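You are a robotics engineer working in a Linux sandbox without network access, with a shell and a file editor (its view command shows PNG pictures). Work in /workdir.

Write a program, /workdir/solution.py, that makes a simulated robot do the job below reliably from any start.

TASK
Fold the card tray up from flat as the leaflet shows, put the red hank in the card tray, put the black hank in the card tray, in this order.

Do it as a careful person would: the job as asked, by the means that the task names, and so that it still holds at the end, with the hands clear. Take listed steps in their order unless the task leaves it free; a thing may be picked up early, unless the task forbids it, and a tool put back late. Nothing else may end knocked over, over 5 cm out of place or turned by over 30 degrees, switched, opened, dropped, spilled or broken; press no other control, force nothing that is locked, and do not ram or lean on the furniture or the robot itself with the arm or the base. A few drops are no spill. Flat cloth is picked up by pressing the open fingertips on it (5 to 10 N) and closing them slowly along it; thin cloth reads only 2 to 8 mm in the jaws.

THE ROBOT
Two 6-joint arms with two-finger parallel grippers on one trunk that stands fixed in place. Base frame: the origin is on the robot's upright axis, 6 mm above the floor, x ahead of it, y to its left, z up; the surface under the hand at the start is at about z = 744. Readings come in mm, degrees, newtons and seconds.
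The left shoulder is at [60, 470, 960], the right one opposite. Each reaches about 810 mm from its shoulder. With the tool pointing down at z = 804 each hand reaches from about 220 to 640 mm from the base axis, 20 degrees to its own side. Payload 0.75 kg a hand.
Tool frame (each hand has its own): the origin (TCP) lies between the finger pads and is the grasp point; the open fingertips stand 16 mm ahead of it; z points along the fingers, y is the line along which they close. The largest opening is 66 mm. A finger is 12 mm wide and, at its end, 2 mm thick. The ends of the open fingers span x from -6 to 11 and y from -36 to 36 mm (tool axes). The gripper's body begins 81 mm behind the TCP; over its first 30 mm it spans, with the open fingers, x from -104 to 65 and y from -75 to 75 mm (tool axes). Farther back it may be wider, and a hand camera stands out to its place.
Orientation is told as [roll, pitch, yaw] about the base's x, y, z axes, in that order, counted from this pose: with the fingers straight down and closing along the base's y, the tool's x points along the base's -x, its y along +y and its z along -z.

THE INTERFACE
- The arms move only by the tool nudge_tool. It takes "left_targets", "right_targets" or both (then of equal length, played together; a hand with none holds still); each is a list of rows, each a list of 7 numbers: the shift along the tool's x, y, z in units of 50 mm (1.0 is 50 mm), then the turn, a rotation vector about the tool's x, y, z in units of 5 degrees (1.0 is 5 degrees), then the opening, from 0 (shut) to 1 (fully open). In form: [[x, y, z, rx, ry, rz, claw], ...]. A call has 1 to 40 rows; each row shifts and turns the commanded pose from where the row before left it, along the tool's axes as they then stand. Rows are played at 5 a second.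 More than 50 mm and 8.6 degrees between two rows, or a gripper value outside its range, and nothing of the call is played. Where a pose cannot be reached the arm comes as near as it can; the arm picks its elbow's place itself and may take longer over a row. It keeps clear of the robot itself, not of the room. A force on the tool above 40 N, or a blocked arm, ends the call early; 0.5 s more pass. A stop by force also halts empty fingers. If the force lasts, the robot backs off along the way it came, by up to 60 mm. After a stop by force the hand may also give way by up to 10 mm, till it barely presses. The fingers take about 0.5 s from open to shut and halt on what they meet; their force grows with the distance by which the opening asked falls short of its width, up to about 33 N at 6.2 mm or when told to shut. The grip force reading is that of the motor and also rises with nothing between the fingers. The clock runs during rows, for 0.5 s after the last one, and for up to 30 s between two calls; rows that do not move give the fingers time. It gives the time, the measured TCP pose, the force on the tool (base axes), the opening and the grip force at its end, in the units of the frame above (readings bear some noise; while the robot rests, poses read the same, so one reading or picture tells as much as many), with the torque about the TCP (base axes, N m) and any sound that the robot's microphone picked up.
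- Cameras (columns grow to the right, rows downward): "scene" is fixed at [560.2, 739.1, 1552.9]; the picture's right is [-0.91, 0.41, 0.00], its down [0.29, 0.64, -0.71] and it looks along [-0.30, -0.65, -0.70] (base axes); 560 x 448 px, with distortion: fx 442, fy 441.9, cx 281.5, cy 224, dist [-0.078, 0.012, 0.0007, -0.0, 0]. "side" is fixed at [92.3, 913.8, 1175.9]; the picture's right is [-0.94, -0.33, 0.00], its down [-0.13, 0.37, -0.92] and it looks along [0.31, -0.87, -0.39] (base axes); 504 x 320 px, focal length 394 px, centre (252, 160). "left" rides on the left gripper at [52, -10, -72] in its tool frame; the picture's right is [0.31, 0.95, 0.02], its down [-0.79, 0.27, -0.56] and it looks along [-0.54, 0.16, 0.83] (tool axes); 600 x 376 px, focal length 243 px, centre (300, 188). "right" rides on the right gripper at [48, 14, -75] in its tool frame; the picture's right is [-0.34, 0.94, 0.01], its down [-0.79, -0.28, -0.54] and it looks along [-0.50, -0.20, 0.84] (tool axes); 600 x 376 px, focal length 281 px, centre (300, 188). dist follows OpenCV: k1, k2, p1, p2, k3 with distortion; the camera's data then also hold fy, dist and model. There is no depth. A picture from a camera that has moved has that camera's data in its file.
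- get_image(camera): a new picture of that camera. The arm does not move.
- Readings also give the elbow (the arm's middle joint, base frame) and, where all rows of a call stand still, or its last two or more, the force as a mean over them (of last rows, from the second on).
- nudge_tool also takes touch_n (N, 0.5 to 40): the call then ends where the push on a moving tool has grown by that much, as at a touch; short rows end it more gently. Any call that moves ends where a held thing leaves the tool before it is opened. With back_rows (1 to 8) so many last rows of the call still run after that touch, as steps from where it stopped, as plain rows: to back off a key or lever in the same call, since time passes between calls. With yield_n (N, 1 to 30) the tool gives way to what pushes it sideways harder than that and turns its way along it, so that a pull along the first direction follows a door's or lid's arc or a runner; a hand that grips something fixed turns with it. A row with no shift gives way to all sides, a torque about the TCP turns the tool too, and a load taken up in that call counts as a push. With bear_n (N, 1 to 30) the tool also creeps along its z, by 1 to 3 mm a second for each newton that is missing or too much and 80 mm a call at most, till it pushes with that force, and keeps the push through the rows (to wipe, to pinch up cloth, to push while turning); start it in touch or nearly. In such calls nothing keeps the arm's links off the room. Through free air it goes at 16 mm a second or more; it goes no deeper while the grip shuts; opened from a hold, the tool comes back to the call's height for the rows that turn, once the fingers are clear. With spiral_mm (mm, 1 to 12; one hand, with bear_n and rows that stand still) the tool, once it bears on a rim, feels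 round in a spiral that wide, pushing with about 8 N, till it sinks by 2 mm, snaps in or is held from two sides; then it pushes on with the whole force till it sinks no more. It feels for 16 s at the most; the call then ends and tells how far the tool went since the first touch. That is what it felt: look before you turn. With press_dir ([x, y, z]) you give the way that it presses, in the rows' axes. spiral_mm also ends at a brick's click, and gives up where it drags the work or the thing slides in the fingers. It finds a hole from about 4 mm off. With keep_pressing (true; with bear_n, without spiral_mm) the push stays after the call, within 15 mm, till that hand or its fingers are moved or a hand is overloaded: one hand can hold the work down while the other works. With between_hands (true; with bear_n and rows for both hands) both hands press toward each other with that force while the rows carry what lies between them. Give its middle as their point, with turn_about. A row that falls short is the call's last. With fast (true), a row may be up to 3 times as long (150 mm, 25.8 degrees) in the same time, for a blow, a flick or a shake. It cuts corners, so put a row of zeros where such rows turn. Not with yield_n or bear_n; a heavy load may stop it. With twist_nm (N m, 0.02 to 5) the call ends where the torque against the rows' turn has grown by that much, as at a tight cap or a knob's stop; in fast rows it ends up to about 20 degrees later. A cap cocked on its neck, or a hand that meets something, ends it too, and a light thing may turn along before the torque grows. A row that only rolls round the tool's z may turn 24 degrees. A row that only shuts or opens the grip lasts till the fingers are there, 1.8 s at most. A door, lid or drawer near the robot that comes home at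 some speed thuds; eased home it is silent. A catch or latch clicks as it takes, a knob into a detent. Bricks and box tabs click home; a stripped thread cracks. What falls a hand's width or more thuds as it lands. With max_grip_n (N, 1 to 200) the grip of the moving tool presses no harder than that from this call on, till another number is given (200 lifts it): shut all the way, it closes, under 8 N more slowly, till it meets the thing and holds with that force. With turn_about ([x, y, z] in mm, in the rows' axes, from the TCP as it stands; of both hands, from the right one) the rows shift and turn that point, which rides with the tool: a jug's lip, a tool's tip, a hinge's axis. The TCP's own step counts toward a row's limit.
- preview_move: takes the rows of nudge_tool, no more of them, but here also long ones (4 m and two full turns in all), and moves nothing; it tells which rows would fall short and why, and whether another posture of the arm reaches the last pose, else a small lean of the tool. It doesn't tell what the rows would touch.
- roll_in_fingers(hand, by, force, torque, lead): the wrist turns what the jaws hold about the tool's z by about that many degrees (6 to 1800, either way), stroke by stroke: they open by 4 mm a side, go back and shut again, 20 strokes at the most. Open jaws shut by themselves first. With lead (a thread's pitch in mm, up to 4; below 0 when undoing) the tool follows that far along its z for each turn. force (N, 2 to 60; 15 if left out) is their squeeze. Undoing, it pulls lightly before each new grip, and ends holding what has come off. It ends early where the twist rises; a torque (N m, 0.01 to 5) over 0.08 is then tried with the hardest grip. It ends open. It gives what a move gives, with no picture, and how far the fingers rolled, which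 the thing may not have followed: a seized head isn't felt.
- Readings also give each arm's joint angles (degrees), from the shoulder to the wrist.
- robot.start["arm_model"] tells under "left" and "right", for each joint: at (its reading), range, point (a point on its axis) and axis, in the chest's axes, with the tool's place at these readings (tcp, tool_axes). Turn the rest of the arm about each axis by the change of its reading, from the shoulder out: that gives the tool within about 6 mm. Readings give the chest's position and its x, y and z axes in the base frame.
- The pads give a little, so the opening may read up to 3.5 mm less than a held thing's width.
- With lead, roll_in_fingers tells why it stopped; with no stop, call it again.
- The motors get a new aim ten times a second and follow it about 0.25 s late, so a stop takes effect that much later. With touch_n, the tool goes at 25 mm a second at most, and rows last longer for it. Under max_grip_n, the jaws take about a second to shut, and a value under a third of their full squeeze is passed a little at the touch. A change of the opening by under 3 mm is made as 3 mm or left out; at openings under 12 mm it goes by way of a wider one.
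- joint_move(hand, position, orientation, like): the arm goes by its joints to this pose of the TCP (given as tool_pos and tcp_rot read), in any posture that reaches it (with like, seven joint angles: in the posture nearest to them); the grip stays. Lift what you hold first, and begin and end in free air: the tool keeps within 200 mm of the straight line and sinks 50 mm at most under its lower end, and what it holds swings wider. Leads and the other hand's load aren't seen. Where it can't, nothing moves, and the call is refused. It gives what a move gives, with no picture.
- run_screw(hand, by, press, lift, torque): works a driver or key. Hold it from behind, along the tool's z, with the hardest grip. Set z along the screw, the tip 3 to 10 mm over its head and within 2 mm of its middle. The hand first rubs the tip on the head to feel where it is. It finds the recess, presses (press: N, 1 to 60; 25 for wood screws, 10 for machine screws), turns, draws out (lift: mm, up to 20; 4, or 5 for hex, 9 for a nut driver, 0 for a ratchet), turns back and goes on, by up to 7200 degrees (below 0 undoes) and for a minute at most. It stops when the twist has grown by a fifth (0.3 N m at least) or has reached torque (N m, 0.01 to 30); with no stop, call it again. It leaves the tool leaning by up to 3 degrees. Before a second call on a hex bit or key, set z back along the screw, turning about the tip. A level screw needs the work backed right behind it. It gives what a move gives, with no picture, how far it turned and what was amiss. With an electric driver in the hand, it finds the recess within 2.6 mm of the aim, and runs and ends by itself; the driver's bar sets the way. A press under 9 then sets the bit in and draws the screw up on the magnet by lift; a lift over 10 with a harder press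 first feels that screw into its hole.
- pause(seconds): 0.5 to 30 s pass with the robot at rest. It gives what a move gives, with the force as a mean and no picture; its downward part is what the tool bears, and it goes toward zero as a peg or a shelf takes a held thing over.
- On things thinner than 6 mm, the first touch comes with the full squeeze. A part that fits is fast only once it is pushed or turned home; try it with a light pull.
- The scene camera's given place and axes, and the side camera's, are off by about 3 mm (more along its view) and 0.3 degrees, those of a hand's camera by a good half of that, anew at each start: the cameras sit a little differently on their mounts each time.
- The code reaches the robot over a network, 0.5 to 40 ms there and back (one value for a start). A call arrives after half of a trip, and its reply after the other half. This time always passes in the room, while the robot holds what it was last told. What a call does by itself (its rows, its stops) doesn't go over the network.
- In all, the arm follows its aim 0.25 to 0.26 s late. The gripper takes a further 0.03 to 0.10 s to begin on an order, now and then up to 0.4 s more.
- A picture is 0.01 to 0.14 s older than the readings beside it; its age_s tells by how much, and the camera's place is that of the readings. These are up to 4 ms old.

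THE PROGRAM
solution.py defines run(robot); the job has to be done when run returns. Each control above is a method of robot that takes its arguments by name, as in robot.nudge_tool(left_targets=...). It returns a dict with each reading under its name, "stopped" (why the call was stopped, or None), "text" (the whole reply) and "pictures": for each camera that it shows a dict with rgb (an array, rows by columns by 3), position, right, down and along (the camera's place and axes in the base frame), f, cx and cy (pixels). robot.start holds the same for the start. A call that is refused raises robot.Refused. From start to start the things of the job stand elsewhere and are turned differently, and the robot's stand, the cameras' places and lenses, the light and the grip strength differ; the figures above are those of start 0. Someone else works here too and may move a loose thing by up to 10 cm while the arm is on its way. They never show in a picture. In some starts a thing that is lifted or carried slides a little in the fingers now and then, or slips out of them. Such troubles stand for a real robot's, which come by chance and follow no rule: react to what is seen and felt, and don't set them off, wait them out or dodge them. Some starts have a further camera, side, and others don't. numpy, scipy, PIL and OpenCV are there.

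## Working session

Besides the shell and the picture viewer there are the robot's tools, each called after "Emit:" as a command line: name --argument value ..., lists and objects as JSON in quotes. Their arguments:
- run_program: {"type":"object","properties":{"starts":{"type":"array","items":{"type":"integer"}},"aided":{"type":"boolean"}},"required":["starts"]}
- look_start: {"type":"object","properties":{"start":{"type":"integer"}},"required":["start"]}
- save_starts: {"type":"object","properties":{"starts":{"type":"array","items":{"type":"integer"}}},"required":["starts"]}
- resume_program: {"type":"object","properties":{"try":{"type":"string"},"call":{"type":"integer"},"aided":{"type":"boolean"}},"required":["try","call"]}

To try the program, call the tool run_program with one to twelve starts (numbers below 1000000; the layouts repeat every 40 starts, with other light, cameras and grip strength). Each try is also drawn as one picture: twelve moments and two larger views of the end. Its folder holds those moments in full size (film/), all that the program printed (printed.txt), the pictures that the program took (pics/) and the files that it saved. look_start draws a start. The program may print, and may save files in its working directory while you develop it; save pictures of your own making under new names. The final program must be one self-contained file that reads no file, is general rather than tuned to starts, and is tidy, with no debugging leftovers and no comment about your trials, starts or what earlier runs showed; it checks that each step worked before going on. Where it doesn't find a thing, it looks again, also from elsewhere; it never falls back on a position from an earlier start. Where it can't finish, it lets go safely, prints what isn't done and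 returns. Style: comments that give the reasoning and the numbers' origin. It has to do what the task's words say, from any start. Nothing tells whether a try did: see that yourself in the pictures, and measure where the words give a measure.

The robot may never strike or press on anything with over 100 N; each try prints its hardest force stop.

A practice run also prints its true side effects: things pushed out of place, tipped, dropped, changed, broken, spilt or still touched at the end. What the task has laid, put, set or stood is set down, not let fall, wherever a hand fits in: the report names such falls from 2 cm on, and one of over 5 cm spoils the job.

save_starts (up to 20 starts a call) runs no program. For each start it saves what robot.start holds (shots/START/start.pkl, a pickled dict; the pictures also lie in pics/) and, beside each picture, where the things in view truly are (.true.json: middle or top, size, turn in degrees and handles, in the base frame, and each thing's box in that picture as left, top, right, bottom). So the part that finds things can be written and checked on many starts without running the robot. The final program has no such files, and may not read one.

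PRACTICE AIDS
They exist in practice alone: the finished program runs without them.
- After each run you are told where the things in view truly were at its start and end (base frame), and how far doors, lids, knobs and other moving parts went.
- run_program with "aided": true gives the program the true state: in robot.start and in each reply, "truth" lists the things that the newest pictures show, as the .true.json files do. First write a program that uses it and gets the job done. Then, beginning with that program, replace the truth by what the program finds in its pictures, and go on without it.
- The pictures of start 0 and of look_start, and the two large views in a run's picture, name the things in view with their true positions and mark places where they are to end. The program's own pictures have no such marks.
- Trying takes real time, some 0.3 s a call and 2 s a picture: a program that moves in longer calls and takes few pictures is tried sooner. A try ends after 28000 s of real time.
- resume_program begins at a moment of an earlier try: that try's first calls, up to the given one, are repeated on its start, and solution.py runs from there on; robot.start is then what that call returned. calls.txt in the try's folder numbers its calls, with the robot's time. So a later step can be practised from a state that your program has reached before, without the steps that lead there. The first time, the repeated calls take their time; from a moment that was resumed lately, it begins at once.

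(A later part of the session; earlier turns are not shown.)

```bash
cd /workdir && cat src/c_vision.py src/e_look.py
```

```text
# ---------------------------------------------------------------- pictures

class Shot:
    """One picture, sorted into card (1), grey table (-1) and anything else (0), and into the hanks' colours."""

    def __init__(self, name, picture, reply, palettes):
        self.name = name
        self.position = np.array(picture['position'], float)
        self.axes = np.array([picture[k] for k in ('right', 'down', 'along')], float).T
        self.focal = vec(picture['f'], picture.get('fy', picture['f']))
        self.centre = vec(picture['cx'], picture['cy']) - 0.5
        self.dist = picture.get('dist')
        self.joints = read_joints(reply, name) if name in SIDE else None
        self.tool = read_pose(reply, name) if name in SIDE else None
        rgb = cv2.GaussianBlur(np.asarray(picture['rgb'], np.float32), (0, 0), 0.7)
        self.size = np.array(rgb.shape[1::-1])
        self.light = rgb.mean(2) / np.percentile(rgb.mean(2), 90)
        # Ratios of colours do not change with shade. A camera's cast is taken from all its pictures: the table
        # and the card are the two commonest values of red over blue that lie 0.25 to 0.55 (as a log) apart.
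        r, g, b = np.log(rgb + 6).transpose(2, 0, 1)
        warm, green, lit = r - b, g - (r + b) / 2, self.light > 0.5
        counts = palettes[name] = palettes.get(name, 0) + np.histogram(warm[lit], 150, (-0.4, 1.1))[0]
        counts = np.convolve(counts, np.hanning(7), 'same')
        apart = np.arange(150) - np.arange(150)[:, None]
        pairs = np.outer(counts, counts) * ((apart > 22) & (apart < 58))
        grey, brown = np.array(np.unravel_index(pairs.argmax(), pairs.shape)) / 100 - 0.395
        self.warm = (warm - grey) / (brown - grey)
        self.green = green - np.median(green[lit & (abs(self.warm) < 0.3)] if (lit & (abs(self.warm) < 0.3)).any() else 0)
        kind = np.clip(2 * self.warm - 1, -1, 1)
        # The robot is under 0.3 of the table's brightness. Card in shade is as dark, but keeps its colour.
        sure = np.clip((self.light - np.where(kind > 0, 0.15, 0.33)) / 0.08, 0, 1)
        self.card = (kind * sure * (abs(self.green - 0.04) < 0.2) * (self.warm < 2.2)).astype(np.float32)
        for finger in SIGNS if self.tool else ():  # a hand's own fingers gleam, and would pass for table or card
            corners = (FINGER + (0, reply[name + '_finger_gap'] / 2, 0)) * (1, finger, 1)
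            uv = self.project((self.position, self.axes), corners @ self.tool[1].T + self.tool[0])
            cv2.fillConvexPoly(self.card, cv2.convexHull(np.round(uv).astype(np.int32)), 0)
        # Red over green is 0.16 on card and over 0.6 on the red hank, which is also flecked with green and yellow.
        vivid = ((warm - grey) / 2 - self.green > 0.45) | (self.green > 0.27)
        dull = cv2.blur(np.float32(vivid), (15, 15)) < 0.1
        self.cord = {'red': vivid, 'black': (self.light < 0.42) & dull & (self.card < 0.5)}

    def camera(self, x):
        """Where the camera truly was, by the mount's and the joints' errors in x."""
        mount = x[MOUNT[self.name]]
        position, axes = self.position + self.axes @ mount[:3], self.axes @ rot(mount[3:])
        if self.joints is None:
            return position, axes
        (p0, R0), (p1, R1) = forward(self.name, self.joints), forward(self.name, self.joints + x[ZERO[self.name]])
        return p1 + R1 @ R0.T @ (position - p0), R1 @ R0.T @ axes

    def project(self, camera, points):
        d = (points - camera[0]) @ camera[1]
        uv = d[..., :2] / np.maximum(d[..., 2:], 1)
        if self.dist is not None:
            k1, k2, p1, p2, k3 = self.dist
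            u, v = uv[..., 0], uv[..., 1]
            r2 = np.minimum(u * u + v * v, 1.5)
            k = 1 + r2 * (k1 + r2 * (k2 + r2 * k3))
            uv = np.stack([u * k + 2 * p1 * u * v + p2 * (r2 + 2 * u * u),
                           v * k + 2 * p2 * u * v + p1 * (r2 + 2 * v * v)], -1)
        return self.centre + self.focal * uv

    def shape(self, camera, panels):
        """The picture that the panels would make: 1 on card, -1 beside it."""
        mask = np.zeros(self.size[::-1] * 2, np.uint8)
        for corners, normal in panels.values():
            solid = np.r_[corners + normal * CARD / 2, corners - normal * CARD / 2]
            depth = (solid - camera[0]) @ camera[1][:, 2] - 10
            front, back = depth > 0, depth <= 0
            if front.any():  # what lies behind the lens is cut off
                share = (depth[front, None] / (depth[front, None] - depth[back]))[..., None]
                cut = solid[front, None] + share * (solid[back] - solid[front, None])
                uv = self.project(camera, np.r_[solid[front], cut.reshape(-1, 3)])
                hull = cv2.convexHull(np.round((uv * 2 + 0.5) * 4).astype(np.int32))
                cv2.fillConvexPoly(mask, hull, 200, shift=2)
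        return cv2.resize(mask, None, fx=0.5, fy=0.5, interpolation=cv2.INTER_AREA) / 100.0 - 1


def sample(image, uv):
    return map_coordinates(image, [uv[..., 1], uv[..., 0]], order=1)


def corner_table(panels):
    """All corners in one array, with their panels' normals."""
    return (np.concatenate([c for c, _ in panels.values()]),
            np.concatenate([np.broadcast_to(n, c.shape) for c, n in panels.values()]))


def match_outline(shot, x, reach):
    """Seek the model's outline in a picture, up to `reach` pixels across it.

    Gives a function of (x, corner table) for the misses in pixels, and how many points were plainly wrong,
    with card on both sides or table on both sides.
    """
    camera, panels = shot.camera(x), folded(x)
    corners, normals = corner_table(panels)
    sizes = np.cumsum([0] + [len(c) for c, _ in panels.values()])
    following = np.concatenate([np.roll(np.arange(a, b), -1) for a, b in zip(sizes, sizes[1:])])
    counts = (np.linalg.norm(corners[following] - corners, axis=1) / 6).astype(int)
    first = np.repeat(np.arange(len(corners)), counts)
    share = np.concatenate([(np.arange(n) + 0.5) / max(n, 1) for n in counts])[:, None]
    first, share = np.r_[first, first], np.r_[share, share]  # either side of an edge may face the table
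    second = following[first]
    points, along = corners[first] + share * (corners[second] - corners[first]), corners[second] - corners[first]
    uv = shot.project(camera, points)
    across = unit(shot.project(camera, points + unit(along)) - uv)[:, ::-1] * (1, -1)
    across[len(across) // 2:] *= -1
    face = np.sign(((shot.project(camera, points + normals[first]) - uv) * across).sum(1))[:, None] * CARD / 2
    uv = shot.project(camera, points + face * normals[first])
    shape = shot.shape(camera, panels)
    keep = ((sample(shape, uv + 1.5 * across) < -0.8) & (sample(shape, uv + 4 * across) < -0.8)
            & ((points - camera[0]) @ camera[1][:, 2] > 20) & (sample(shape, uv - across) > 0))
    first, second, share, face, uv, across = (a[keep] for a in (first, second, share, face, uv, across))

    half = int(np.clip(reach / 2, 5, 14))  # the window on each side, in half pixels
    steps = np.arange(-2 * reach - half, 2 * reach + half + 1) / 2
    line = sample(shot.card, uv[:, None] + steps[:, None] * across[:, None])
    windows = np.lib.stride_tricks.sliding_window_view(line, 2 * half + 1, axis=1)
    inside, outside = windows[..., :half].mean(2), -windows[..., half + 1:].mean(2)
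    score, steps, rows = inside + outside, steps[half:-half], np.arange(len(uv))
    best = np.clip((score - 0.3 * abs(steps) / reach).argmax(1), 1, len(steps) - 2) if len(uv) else rows
    before, at, after = (score[rows, best + k] for k in (-1, 0, 1))
    shift = steps[best] + np.clip((before - after) / np.minimum(before - 2 * at + after, -1e-6), -2, 2) / 4
    found = (inside[rows, best] > 0.3) & (outside[rows, best] > 0.3) & (abs(shift) < reach - 0.4)
    wrong = int((~found & (inside[:, 2 * reach] * outside[:, 2 * reach] < -0.4)).sum())
    first, second, share, face, across = (a[found] for a in (first, second, share, face, across))
    goal = (uv[found] * across).sum(1) + shift[found]

    def misses(x, table):
        corners, normals = table
        points = corners[first] + share * (corners[second] - corners[first]) + face * normals[first]
        return (shot.project(shot.camera(x), points) * across).sum(1) - goal

    return misses, wrong


def match_fingers(shot, x, reach):
    """The same for the open fingertips, which tie a hand's camera to its tool."""
    # The three edges that bound a fingertip as its camera sees it (tool axes), from many pictures.
    edges = np.array([[(8.1, 35.9, 16), (12.15, 44.5, -4)], [(-1.55, 33.2, 16), (8.1, 33.2, 16)],
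                      [(-1.55, 33.2, 16), (-8.7, 35.2, -4)]])
    edges = np.r_[edges, edges * (1, -1, 1)].repeat(6, 0)
    along = edges[:, 1] - edges[:, 0]
    points = edges[:, 0] + np.tile(np.linspace(0.2, 0.8, 6), 6)[:, None] * along
    p, R = shot.tool

    def seen(x, points):
        mount = x[MOUNT[shot.name]]
        return shot.project((shot.position + shot.axes @ mount[:3], shot.axes @ rot(mount[3:])), points @ R.T + p)

    uv = seen(x, points)
    across = unit(seen(x, points + unit(along)) - uv)[:, ::-1] * (1, -1)
    middle = vec(5, 0, 0) + np.sign(points) * (0, 38, 0)
    across *= np.sign(((uv - seen(x, middle)) * across).sum(1))[:, None]
    steps = np.arange(-4 * reach - 4, 4 * reach + 5) / 4
    line = sample(shot.light, uv[:, None] + steps[:, None] * across[:, None])
    rise = (line[:, 8:] - line[:, :-8]) * (line[:, :-8] < 0.5)
    found = rise.max(1) > 0.15
    goal = (uv * across).sum(1) + steps[4:-4][rise.argmax(1)]
    return (lambda x, table: 3 * ((seen(x, points) * across).sum(1) - goal)[found]), 0


def refine(x, prior, spread, matchers, reaches):
    """Fit the unknowns that have a spread to the pictures, seeking ever nearer.

    Gives x, and the share of the outline in view that was found where x puts it.
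    """
    x, free = x.copy(), np.flatnonzero(spread)
    nudges = np.eye(UNKNOWNS)[free] * 0.01
    for reach in reaches:
        matches = [match(shot, x, reach) for match, shot in matchers]
        scale = max(0.7, reach / 5)

        def misses(y, index=None):
            table = corner_table(folded(y))
            return [m(y, table) if index is None or index < MOUNT['scene'][0]
                    or index in MOUNT[shot.name] + ZERO.get(shot.name, []) else None
                    for (m, _), (_, shot) in zip(matches, matchers)]

        parts = misses(x)
        miss = np.concatenate(parts)
        J = np.array([np.concatenate([0 * a if b is None else (b - a) / 0.01 for a, b in zip(parts, misses(x + d, i))])
                      for i, d in zip(free, nudges)]).T
        step, stiff = np.zeros(len(free)), np.diag(spread[free] ** -2.0)
        for _ in range(6):  # points along one edge err together, so each counts for a ninth
            weight = 1 / (scale ** 2 + (miss + J @ step) ** 2) / 9
            step = np.linalg.solve(J.T @ (J * weight[:, None]) + stiff,
                                   stiff @ (prior - x)[free] - J.T @ (weight * miss))
        x[free] += step
    return x, len(miss) / (len(miss) + sum(wrong for _, wrong in matches) + 5)


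MAP_CORNER, MAP_END = vec(100, -700), vec(780, 700)  # the part of the table that is searched


def from_above(shot, x, image, z, cell):
    """A picture's values laid on the level z, with the base's x down the rows and its y along them."""
    grid = np.stack(np.meshgrid(*(np.arange(a, b, cell) for a, b in zip(MAP_CORNER, MAP_END)), [z], indexing='ij'), -1)
    camera = shot.camera(x)
    return (sample(image, shot.project(camera, grid)) * ((grid - camera[0]) @ camera[1][:, 2] > 20))[..., 0]


def find_tray(shots, x, turns, scales=(1,)):
    """The tray's rough place: the shape that it would show each camera is tried everywhere on the table."""
    cell, half, best = 5, 72, (-np.inf, x)
    views = [cv2.copyMakeBorder(from_above(shot, x, shot.card, x[3], cell).astype(np.float32), *[half] * 4,
                                cv2.BORDER_CONSTANT) for shot in shots]
    for scale in scales:
        for turn in turns:
            y, fit = x.copy(), 0
            y[2], y[SIZE] = x[2] + turn, x[SIZE] * scale
            for shot, view in zip(shots, views):
                eye, cut = shot.camera(x)[0], np.zeros((2 * half + 1,) * 2, np.uint8)
                for corners, _ in folded(y).values():
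                    shadow = (eye + (corners - eye) * (eye[2] - x[3]) / (eye[2] - corners[:, 2:]))[:, :2] - x[:2]
                    cv2.fillConvexPoly(cut, np.round(shadow[:, ::-1] / cell + half).astype(np.int32), 1)
                kernel = (2.0 * cut - cv2.dilate(cut, np.ones((9, 9)))).astype(np.float32)
                fit = fit + cv2.matchTemplate(view, kernel, cv2.TM_CCORR) / abs(kernel).sum()
            if fit.max() > best[0]:
                y[:2] = MAP_CORNER + np.array(np.unravel_index(fit.argmax(), fit.shape)) * cell
                best = fit.max(), y
    return best[1]


def agreement(shots, x):
    """The area (square mm) where the model covers card in the pictures, less that where it covers table."""
    panels = folded(x)
    return sum((shot.card * shot.shape(shot.camera(x), panels)).sum()
               * (np.linalg.norm(to_tray(x, shot.position)) / shot.focal[0]) ** 2 for shot in shots)


def find_hank(shot, x, colour):
    """How much the likeliest spot in a picture looks like a hank (1 at best), its middle and its heading.

    A hank is two lobes of cord, together about 130 by 46 mm and 24 high, with a band round its waist.
    """
    cell, half = 4, 23
    view = from_above(shot, x, np.float32(2.0 * shot.cord[colour] - 1), x[3] + 12, cell)
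    if colour == 'red':  # the shadows between its strands count as cord
        view = cv2.morphologyEx(view, cv2.MORPH_CLOSE, np.ones((5, 5)))
    view = cv2.copyMakeBorder(view, *[half] * 4, cv2.BORDER_CONSTANT)
    grid = cell * (np.indices((2 * half + 1,) * 2).transpose(1, 2, 0) - half)

    def distances(middle, heading):  # from the waist, and from the spine
        along, across = abs((grid - middle) @ rot_z(heading)[:2, :2]).transpose(2, 0, 1)
        return along, np.hypot(np.maximum(along - 44, 0), across)

    def kernel(heading):
        along, out = distances(0, heading)
        lobes, around, band = (out < 19) & (along > 12), (out > 34) & (out < 46), (along < 5) & (out < 14)
        weights = lobes / lobes.sum() - around / around.sum() - 0.3 * (colour == 'black') * band / band.sum()
        return np.float32(weights / abs(weights).sum())

    fits = np.array([cv2.matchTemplate(view, kernel(heading), cv2.TM_CCORR) for heading in range(0, 180, 10)])
    turn, row, column = np.unravel_index(fits.argmax(), fits.shape)
    cord, middle, heading = view[row:row + 2 * half + 1, column:column + 2 * half + 1] > 0, 0, 10 * turn
    for _ in range(3 if fits.max() > 0.4 else 0):
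        points = grid[cord & (distances(middle, heading)[1] < 30)]
        middle, axis = points.mean(0), np.linalg.eigh(np.cov(points.T))[1][:, 1]
        heading = np.degrees(np.arctan2(axis[1], axis[0]))
    return fits.max(), MAP_CORNER + cell * vec(row, column) + middle, heading


# ---------------------------------------------------------------- looking

GOOD_FIT = 0.75  # the share of the outline that has to match
LIKE_A_HANK = 0.62  # hanks score 0.7 to 1, other things seldom over 0.6


class Eyes(Hands):
    """Keeps x, the estimate of tray, cameras and arms, up to date."""

    def __init__(self, robot):
        super().__init__(robot)
        self.palettes = {}
        pictures = robot.start['pictures']
        self.fixed = {name: np.array(pictures[name]['position']) for name in ('scene', 'side') if name in pictures}
        for name, picture in pictures.items():
            Shot(name, picture, robot.start, self.palettes)
        self.x[PLACE + TABLE + SIZE] = 400, 0, 0, 747, 215, 145, 57
        self.drift = np.zeros(UNKNOWNS)  # how far each unknown may change between two looks
        self.drift[PLACE] = 30, 30, 10
        self.unsure = []  # creases that a hand has worked since the last look
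        self.hanks = {}
        self.footprint = None

    def shoot(self, *names):
        return [Shot(name, self.robot.get_image(camera=name)['pictures'][name], self.reply, self.palettes)
                for name in names]

    def level(self):
        """The height at which the fingertips clear the tray."""
        height = self.x[SIZE[2]] * (2 if set(self.unsure) & set(OUTER.values()) else 1)
        return max(self.x[3] + height, corner_table(folded(self.x))[0][:, 2].max()) + 20

    def park(self, *hands):
        """High over the table, where the arm hides the least of it from the fixed cameras."""
        table = np.mgrid[250:601:50, -300:301:50, 747:748].reshape(3, -1).T

        def hidden(hand, pose):
            q = joints_for(hand, pose)
            elbow = shoulder(hand) + rot_z(-SIDE[hand] * q[0]) @ rot_y(q[1]) @ UPPER_ARM
            joints = [shoulder(hand), elbow, pose[0] + HAND * UP, pose[0]]
            arm = np.linspace(joints[:-1], joints[1:], 4).reshape(-1, 3)
            return sum((np.linalg.norm(np.cross(unit(table - eye)[:, None], arm - eye), axis=-1) < 65).any(1).mean() / k
                       for k, eye in enumerate(self.fixed.values(), 1))

        self.travel({hand: min(((vec(x, SIDE[hand] * y, 1030), leaning(-30 * SIDE[hand]), FULL_GAP)
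                                for x, y in ((300, 430), (150, 230), (420, 430), (270, 600))),
                               key=lambda pose: hidden(hand, pose)) for hand in hands or SIDE}, self.x[3] + 140)

    def survey(self):
        """Find the blank, and calibrate cameras and arms on its outline."""
        spread = np.zeros(UNKNOWNS)
        spread[PLACE + TABLE + SIZE] = 50, 50, 20, 8, 20, 12, 5
        for name in self.fixed:  # the errors of mounts and joints are as the robot's description gives them
            spread[MOUNT[name]] = 3, 3, 6, 0.35, 0.35, 0.35
        self.park()
        shots = self.shoot(*self.fixed)
        guess = find_tray(shots, self.x, np.arange(-88, 90, 4) - self.x[2], (0.92, 1, 1.08))
        matchers = [(match_outline, shot) for shot in shots]
        x = refine(guess, guess, spread, matchers, (10, 6, 3))[0]
        for hand, end in SIDE.items():
            # Views that differ in every joint tell the joints' errors apart.
            for spin, lean_x, lean_y, aim, height in ((90, 10, 10, (-30, 150), 130), (135, 5, 25, (20, 80), 130),
                                                      (90, 5, 42, (0, 90), 100), (90, 0, 20, (-30, -20), 110),
                                                      (45, 15, 25, (0, 20), 170), (0, 10, 15, (-90, 30), 130)):
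                R = leaning(-end * spin, lean_x, -end * lean_y)
                tip = to_base(x, aim[0], end * aim[1], 0) + R[:, 2] * height / R[2, 2]
                tip[:2] = np.clip(tip[:2], (290, -400), (400, 400))
                self.travel({hand: reachable(hand, placed(tip, R, FULL_GAP))}, x[3] + 80)
                matchers.append((match_outline, *self.shoot(hand)))
            matchers += [(match_fingers, shot) for _, shot in matchers[-2:]]
            spread[MOUNT[hand] + ZERO[hand]] = 1.5, 2, 2.5, 0.17, 0.17, 0.17, 1.5, 0.6, 0.6, 3, 2, 2
            self.park(hand)
        shots = self.shoot(*self.fixed)
        if refine(x, x, self.drift / 100, [(match_outline, shot) for shot in shots], (2,))[1] < GOOD_FIT:
            raise Failed('the blank was not found, or it was moved meanwhile')
        x, fit = refine(x, guess, spread, matchers, (40, 25, 15, 8, 5, 3, 3))
        if fit < GOOD_FIT:
            raise Failed('the pictures of the blank do not agree')
        self.x, self.footprint = x, corner_table(folded(x))[0][:, :2]
        for colour in ('red', 'black'):
            self.spot(colour, [shot for match, shot in matchers if match is match_outline])

    def expect(self, crease, angle):
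        """A hand works this crease: the next look tries all its angles, and favours this one."""
        self.x[crease], self.drift[crease] = angle, 4
        self.unsure.append(crease)

    def doubt(self):
        """The next look tries all angles of every crease that has been worked and is not locked."""
        self.unsure = [crease for crease in CREASES if self.drift[crease]]

    def look(self):
        """Find the tray's place and its creases' angles anew. Gives how far it has moved."""
        # A hank in the fingers fills that hand's picture.
        shots = self.shoot(*self.fixed, *(hand for hand in SIDE if not self.carries(hand)))
        x, fit = self.fitted(shots, self.x)
        if fit < GOOD_FIT:
            self.doubt()
            found = find_tray(shots[:len(self.fixed)], self.x, range(-48, 49, 4))
            x, fit = max(self.fitted(shots, self.x), self.fitted(shots, found), key=lambda result: result[1])
        if fit < GOOD_FIT - 0.15:
            raise Failed('the tray could not be made out')
        moved = np.linalg.norm((x - self.x)[PLACE] * (1, 1, 2))
        self.x, self.unsure = x, []
        return moved

    def fitted(self, shots, x):
        matchers, expected = [(match_outline, shot) for shot in shots], x
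        x = refine(x, x, self.drift * (np.arange(UNKNOWNS) < 3), matchers, (14, 7))[0]
        for crease in sorted(set(self.unsure)) * min(2, len(set(self.unsure))):
            trials = np.tile(x, (25, 1))
            trials[:, crease] = np.arange(-10, 87, 4)
            x = max(trials, key=lambda trial: agreement(shots, trial) - 10 * abs(trial - expected)[crease])
        x, fit = refine(x, x, self.drift, matchers, (9, 5, 4))
        x[CREASES] = np.minimum(x[CREASES], 89)  # no crease rests beyond a right angle
        return x, fit

    def spot(self, colour, shots):
        """Note where a hank lies, by the best of the pictures that agree. Tells whether it was seen."""
        found = [hank for hank in (find_hank(shot, self.x, colour) for shot in shots) if hank[0] > LIKE_A_HANK]
        if found:
            self.hanks[colour] = max(found, key=lambda hank: hank[0] + sum(
                fit - LIKE_A_HANK for fit, middle, _ in found if np.linalg.norm(middle - hank[1]) < 40))[1:]
        return bool(found)

    def look_over(self, place):
        """A picture from high over a place, by the nearer hand."""
        end = 1 if place[1] > 0 else -1
        self.park(HAND_AT[-end])
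        self.travel({HAND_AT[end]: overlooking(self.x, end, place)}, self.level())
        return self.shoot(HAND_AT[end])

    def seek(self, colour):
        """Find a hank: where it is thought to be, else in the tray or on any part of the table."""
        known = [self.hanks[colour][0]] if colour in self.hanks else []
        table = [vec(x, end * y) for end in SIGNS for x, y in ((330, 250), (520, 300), (430, 520))]
        for place in known + [self.x[:2]] + table:
            # What looks like it from afar is looked at again from right above.
            if (self.spot(colour, self.look_over(place) + self.shoot(*self.fixed))
                    and self.spot(colour, self.look_over(self.hanks[colour][0]))):
                return
        raise Failed(f'the {colour} hank is nowhere to be seen')
```

```bash
cd /workdir && cat src/f_poses.py src/g_plan.py
```

```text
# ---------------------------------------------------------------- where the hands go
# `end` also names the hand on that side. Each hand leans toward its own shoulder, for reach and to leave the
# other one room. A finger flares by 19 degrees along the tool's x and by 25 on its outer face.

def on_tray(x, tip, R, gap=0.0, finger=0):
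    return placed(to_base(x, tip), rot_z(x[2]) @ R, gap, finger)


def outward(side, angle):
    """The way from a long wall's crease to its free edge (tray axes)."""
    return vec(side * cos(angle), 0, sin(angle))


def standing_by(x, end):
    tip = vec(np.clip(x[0] - 40, 320, 400), x[1] + end * 200, x[3] + 120)
    return placed(tip, leaning(0, 0, -end * 25), FULL_GAP)


def holding(x, end, across, along, lean=25):
    """The shut fingers on the card. If the tray's end points far from the shoulder, the hand leans that way less."""
    swing = np.interp(-end * x[2], (15, 35), (0, 40))
    return on_tray(x, (across, along, 6), rot_z(end * swing) @ leaning(0, 0, -end * lean))


def prising(x, end, side, along, off=0.0, up=0.0):
    """The outer finger's lowest corner at the foot of a long wall's edge; the other finger is 14 mm up."""
    _, width, height = x[SIZE]
    R = leaning(-end * 90, -12 * side, -end * 26)
    tip = side * (width / 2 + height * cos(x[WALL[side]]) + off), along, up + 4.8 * abs(R[2, 0])
    return on_tray(x, tip, R, FULL_GAP, end * side)


def sweeping(x, end, side, along, angle, off=0.0):
    """The outer finger behind a long wall, reaching far enough past its edge for the wall to lag a little."""
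    _, width, height = x[SIZE]
    edge = vec(side * (width / 2 + off), along, CARD / 2) + height * outward(side, angle)
    past = np.interp(angle, (20, 35, 70, 95), (14, 19, 19, 13))
    tip = edge - past * outward(side, max(angle, 78)) + CARD / 2 * outward(side, angle - 90)
    gap = np.interp(angle, (30, 60), (FULL_GAP, 50))
    return on_tray(x, tip, leaning(-end * 90, -5 * side, -end * 22), gap, end * side)


def pinching(x, end, side, gap=0.0, depth=25.0, roll=0.0):
    """The fingers astride a standing long wall, with the tray rolled up about its opposite edge."""
    _, width, height = x[SIZE]
    tilt, rolled, pivot = rot_y(side * (90 - x[WALL[side]])), rot_y(-side * roll), vec(-side * width / 2, 0, 0)
    tip = vec(side * width / 2, end * 35, CARD / 2) + tilt @ UP * (height - depth)
    return on_tray(x, pivot + rolled @ (tip - pivot), rolled @ tilt @ leaning(-end * 90, 0, -end * 20), gap)


def straddling(x, end, side, angle, gap, up=14.0):
    """The fingers astride an ear, far enough out that their flare clears the long wall."""
    length, width, _ = x[SIZE]
    tilt = rot_y(side * np.interp(angle, (0, 45, 120), (7, 6, 0)))
    tip = tilt @ vec(-side * sin(angle) * 0.35 * width, end * cos(angle) * 0.35 * width, up)
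    return on_tray(x, vec(side * width / 2, end * (length / 2 - PLY), 0) + tip,
                   tilt @ leaning(side * end * (angle - 90)), gap)


def wedging(x, end, side, under, angle):
    """The lower finger's tip under an end flap, `under` mm in from its hem."""
    length, width, height = x[SIZE]
    radius = 2 * height + PLY - under
    tip = side * np.interp(angle, (10, 50), (45, 30)), end * (length / 2 + radius * cos(angle)), radius * sin(angle)
    return on_tray(x, tip, leaning(0, 0, -end * 45), FULL_GAP, end)


def righting(x, end, side, off):
    """The outer finger beside a standing long wall."""
    _, width, height = x[SIZE]
    tip = side * (width / 2 + CARD / 2 + off), end * 45, height - 12
    return on_tray(x, tip, leaning(end * 90, 0, -end * 15), 30, -end * side)


TUCK_AT = 10  # across the tray; the holding hand is off the middle the other way, so that the grippers pass


def tucking(x, end, outer, bent, along=42.0, pinched=False, off=0.0):
    """The leading finger on an inner wall, `along` mm from its crease, with that wall `bent` from upright.

    When pinched, the trailing finger backs the outer wall, which sets the lean and the opening.
    """
    length, _, height = x[SIZE]

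    def way(angle):  # in from the end's crease, and up
        return vec(-cos(angle), sin(angle))

    lead = (vec(0, CARD / 2) + height * way(outer) + 2 * PLY * way((outer + 90 + bent) / 2)
            + along * way(90 + bent) + 2 * way(bent))
    span = lead - min(height - 14, lead[1]) * way(outer) - CARD / 2 * way(outer - 90) if pinched else 60 * way(150)
    R = leaning(0, 0, -end * np.degrees(np.arctan2(span[1], span[0])))
    return on_tray(x, (TUCK_AT, end * (length / 2 + off - lead[0]), lead[1]), R, np.linalg.norm(span), -end)


def squeezing(x, end, up, gap, off=0.0):
    """The fingers astride a doubled end wall, the trailing one against its outside."""
    return on_tray(x, (TUCK_AT, end * (x[SIZE[0]] / 2 + off - max(PLY, (gap - CARD) / 2)), up), DOWNWARD, gap)


def seating(x, end, up):
    """The shut fingers on top of a doubled end wall."""
    length, _, height = x[SIZE]
    return on_tray(x, (TUCK_AT, end * (length / 2 - 5), height + up), leaning(-end * 90, 0, -end * 5))


def floor_hold(x, end):
    """Where a hand holds the floor as near its own end as its flare allows: across, along, lean."""
    length, width, height = x[SIZE]
    return 40 - width / 2, end * (length / 2 - 13 - 0.87 * height), 20


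def flap_hold(x, end):
    return 0, end * (x[SIZE[0]] / 2 + 35), 20


def laying(x, end, side, gap):
    """A hank beside a long wall. Leaning toward that wall lets the finger's outer face go down along it."""
    across = side * min(gap / 2 + 6, x[SIZE[1]] / 2 - gap / 2 - 17)
    return on_tray(x, (across, 0, 10), leaning(-end * 90, side * 17, -end * 8), gap)


def overlooking(x, end, place):
    """The hand's camera looks outward past the fingers, and has a hank at this place wholly in view."""
    hand = HAND_AT[end]
    way = unit(place - shoulder(hand)[:2])
    R = leaning(np.degrees(np.arctan2(way[1], way[0])))
    return reachable(hand, placed(vec(*place - 75 * way, x[3] + 200), R, FULL_GAP))


def grasping(x, end, hank, spin, lean):
    """The open fingers on either side of a hank's waist, leaning toward the shoulder."""
    middle, heading = hank
    R = leaning(heading + spin, *lean * unit(middle - shoulder(HAND_AT[end])[:2]))
    return lifted(placed(vec(*middle, x[3]), R, FULL_GAP), x[3] + 5)


# ---------------------------------------------------------------- finding room
# A step's needs are the hands' poses at its extremes, as (end, pose), and points that the card will pass, as
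# (None, points). The shoulders are so far apart, and the robot's platform so near, that the tray often has to
# be drawn to another place for a step.

BEST_PLACE = vec(390, 0, 0)  # both arms reach all of the tray there


def wall_needs(x, side, end, along):
    """Prising `along` mm from the middle, toward the working hand. Flat ears may reach under the platform."""
    ears = np.concatenate([folded(x)[EAR[side, each]][0] for each in SIGNS]) + 40 * UP
    return [(-end, holding(x, -end, -25 * side, end * (along - 32))), (end, prising(x, end, side, end * along, 14)),
            (end, sweeping(x, end, side, end * along, 25, 10)), (end, sweeping(x, end, side, end * along, 140)),
            (None, ears)]


def ear_needs(x, end):
    return [(-end, holding(x, -end, *flap_hold(x, -end)))] + [
        (end, straddling(x, end, side, angle, 40)) for side in SIGNS for angle in (0, 145)]


def flap_needs(x, end, side):
    return [(-end, pinching(x, -end, side, 44)), (end, wedging(x, end, side, -15, 4)),
            (end, wedging(x, end, side, 22, 90))]


def tuck_needs(x, end):
    return [(-end, holding(x, -end, *floor_hold(x, -end))), (end, tucking(x, end, 45, -50, off=34)),
            (end, squeezing(x, end, 20, 30))] + [(end, righting(x, end, side, 15)) for side in SIGNS]


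def hank_needs(x, end, side):
    return [(end, laying(x, end, side, 48))]


def reach_needs(x):
    return [need for end in SIGNS for need in ear_needs(x, end) + tuck_needs(x, end)]


def stacked(places):
    turns = Rotation.from_euler('z', places[:, 2:], degrees=True).as_matrix()
    return turns, places * (1, 1, 0)


def off_hanks(points, hanks):
    """How far points are from the nearest hank, seen from above. A hank is about 130 by 48 mm."""
    distance = np.full(points.shape[:-1], 1e3)
    for middle, angle in hanks:
        d, axis = points[..., :2] - middle, vec(cos(angle), sin(angle))
        distance = np.minimum(distance, np.linalg.norm(d - np.clip(d @ axis, -42, 42)[..., None] * axis, axis=-1) - 25)
    return distance


def hand_points(p, R, gap):
    """The corners of fingertip, finger, rail and the cameras on either side of the wrist."""
    half = np.array([(3, gap / 2 + 3, 16), (20, gap / 2 + 17, -18), (-16, gap / 2 + 17, -18), (30, gap / 2 + 29, -54),
                     (-30, gap / 2 + 29, -54), (20, 75, -81), (-20, 75, -81), (20, 75, -110), (-20, 75, -110),
                     (80, 25, -65), (80, 25, -110), (-104, 25, -96), (-104, 25, -140)])
    return np.r_[half, half * (1, -1, 1)] @ R.T + p


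def room(x, needs, places, hanks):
    """The least clearance (mm) that a step would have, for each of the tray's places."""
    origin = x.copy()
    origin[PLACE] = 0
    turns, shifts = stacked(places)
    clearances = []
    for end, need in needs(origin):
        points = (hand_points(*need) if end else need) @ turns.transpose(0, 2, 1) + shifts[:, None]
        clearances.append(np.maximum(points[..., 0] - PLATFORM_FRONT, points[..., 2] - PLATFORM_TOP).min(1) - 5)
        clearances.append(np.maximum(off_hanks(points, hanks), 3 * (points[..., 2] - x[3] - 28)).min(1))
        if end:  # the hand also hovers over the pose
            clearances += [to_spare(HAND_AT[end], turns @ need[0] + shifts + up * UP, turns @ need[1]) - less
                           for up, less in ((0, 0), (50, 6))]
    return np.min(clearances, 0)


def free_places(x, footprint, hanks):
    """Places for the tray, its present one first, and a cost for each in the units of `room`.

    The table is sure to be there only between where the blank and the hanks lay, and toward the leaflet behind
    them. The floor stays within that, and it costs much to go nearer to the leaflet than the blank did.
    """
    steps = np.meshgrid(np.arange(-120, 121, 8), np.arange(-168, 169, 14), np.arange(-40, 41, 4))
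    places = x[PLACE] + np.r_[np.zeros((1, 3)), np.stack(steps, -1).reshape(-1, 3)]
    origin = x.copy()
    origin[PLACE] = 0
    turns, shifts = stacked(places)
    corners = (corner_table(folded(origin))[0] @ turns.transpose(0, 2, 1) + shifts[:, None])[..., :2]

    def beyond(points, known, angles):
        ways = np.array([cos(angles), sin(angles)])
        return ((points @ ways).max(1) - (known @ ways).max(0)).max(1)

    behind = beyond(corners, footprint, np.arange(-40, 41, 10))
    table = np.vstack([footprint, footprint + (50, 0)] + [middle for middle, _ in hanks])
    overhang = beyond(corners[:, :4], table, np.arange(0, 360, 2))
    edges = np.concatenate([corners, (corners + np.roll(corners, 1, 1)) / 2], 1)
    free = (overhang < -5) & (behind < 70) & (off_hanks(edges, hanks).min(1) > 10)
    free &= corners[..., 0].min(1) > PLATFORM_FRONT + 5
    free[0] = True
    cost = 0.15 * np.maximum(behind - 20, 0) + 0.03 * np.linalg.norm((places - BEST_PLACE) * (1, 1, 3), axis=1)
    return places[free], cost[free]
```

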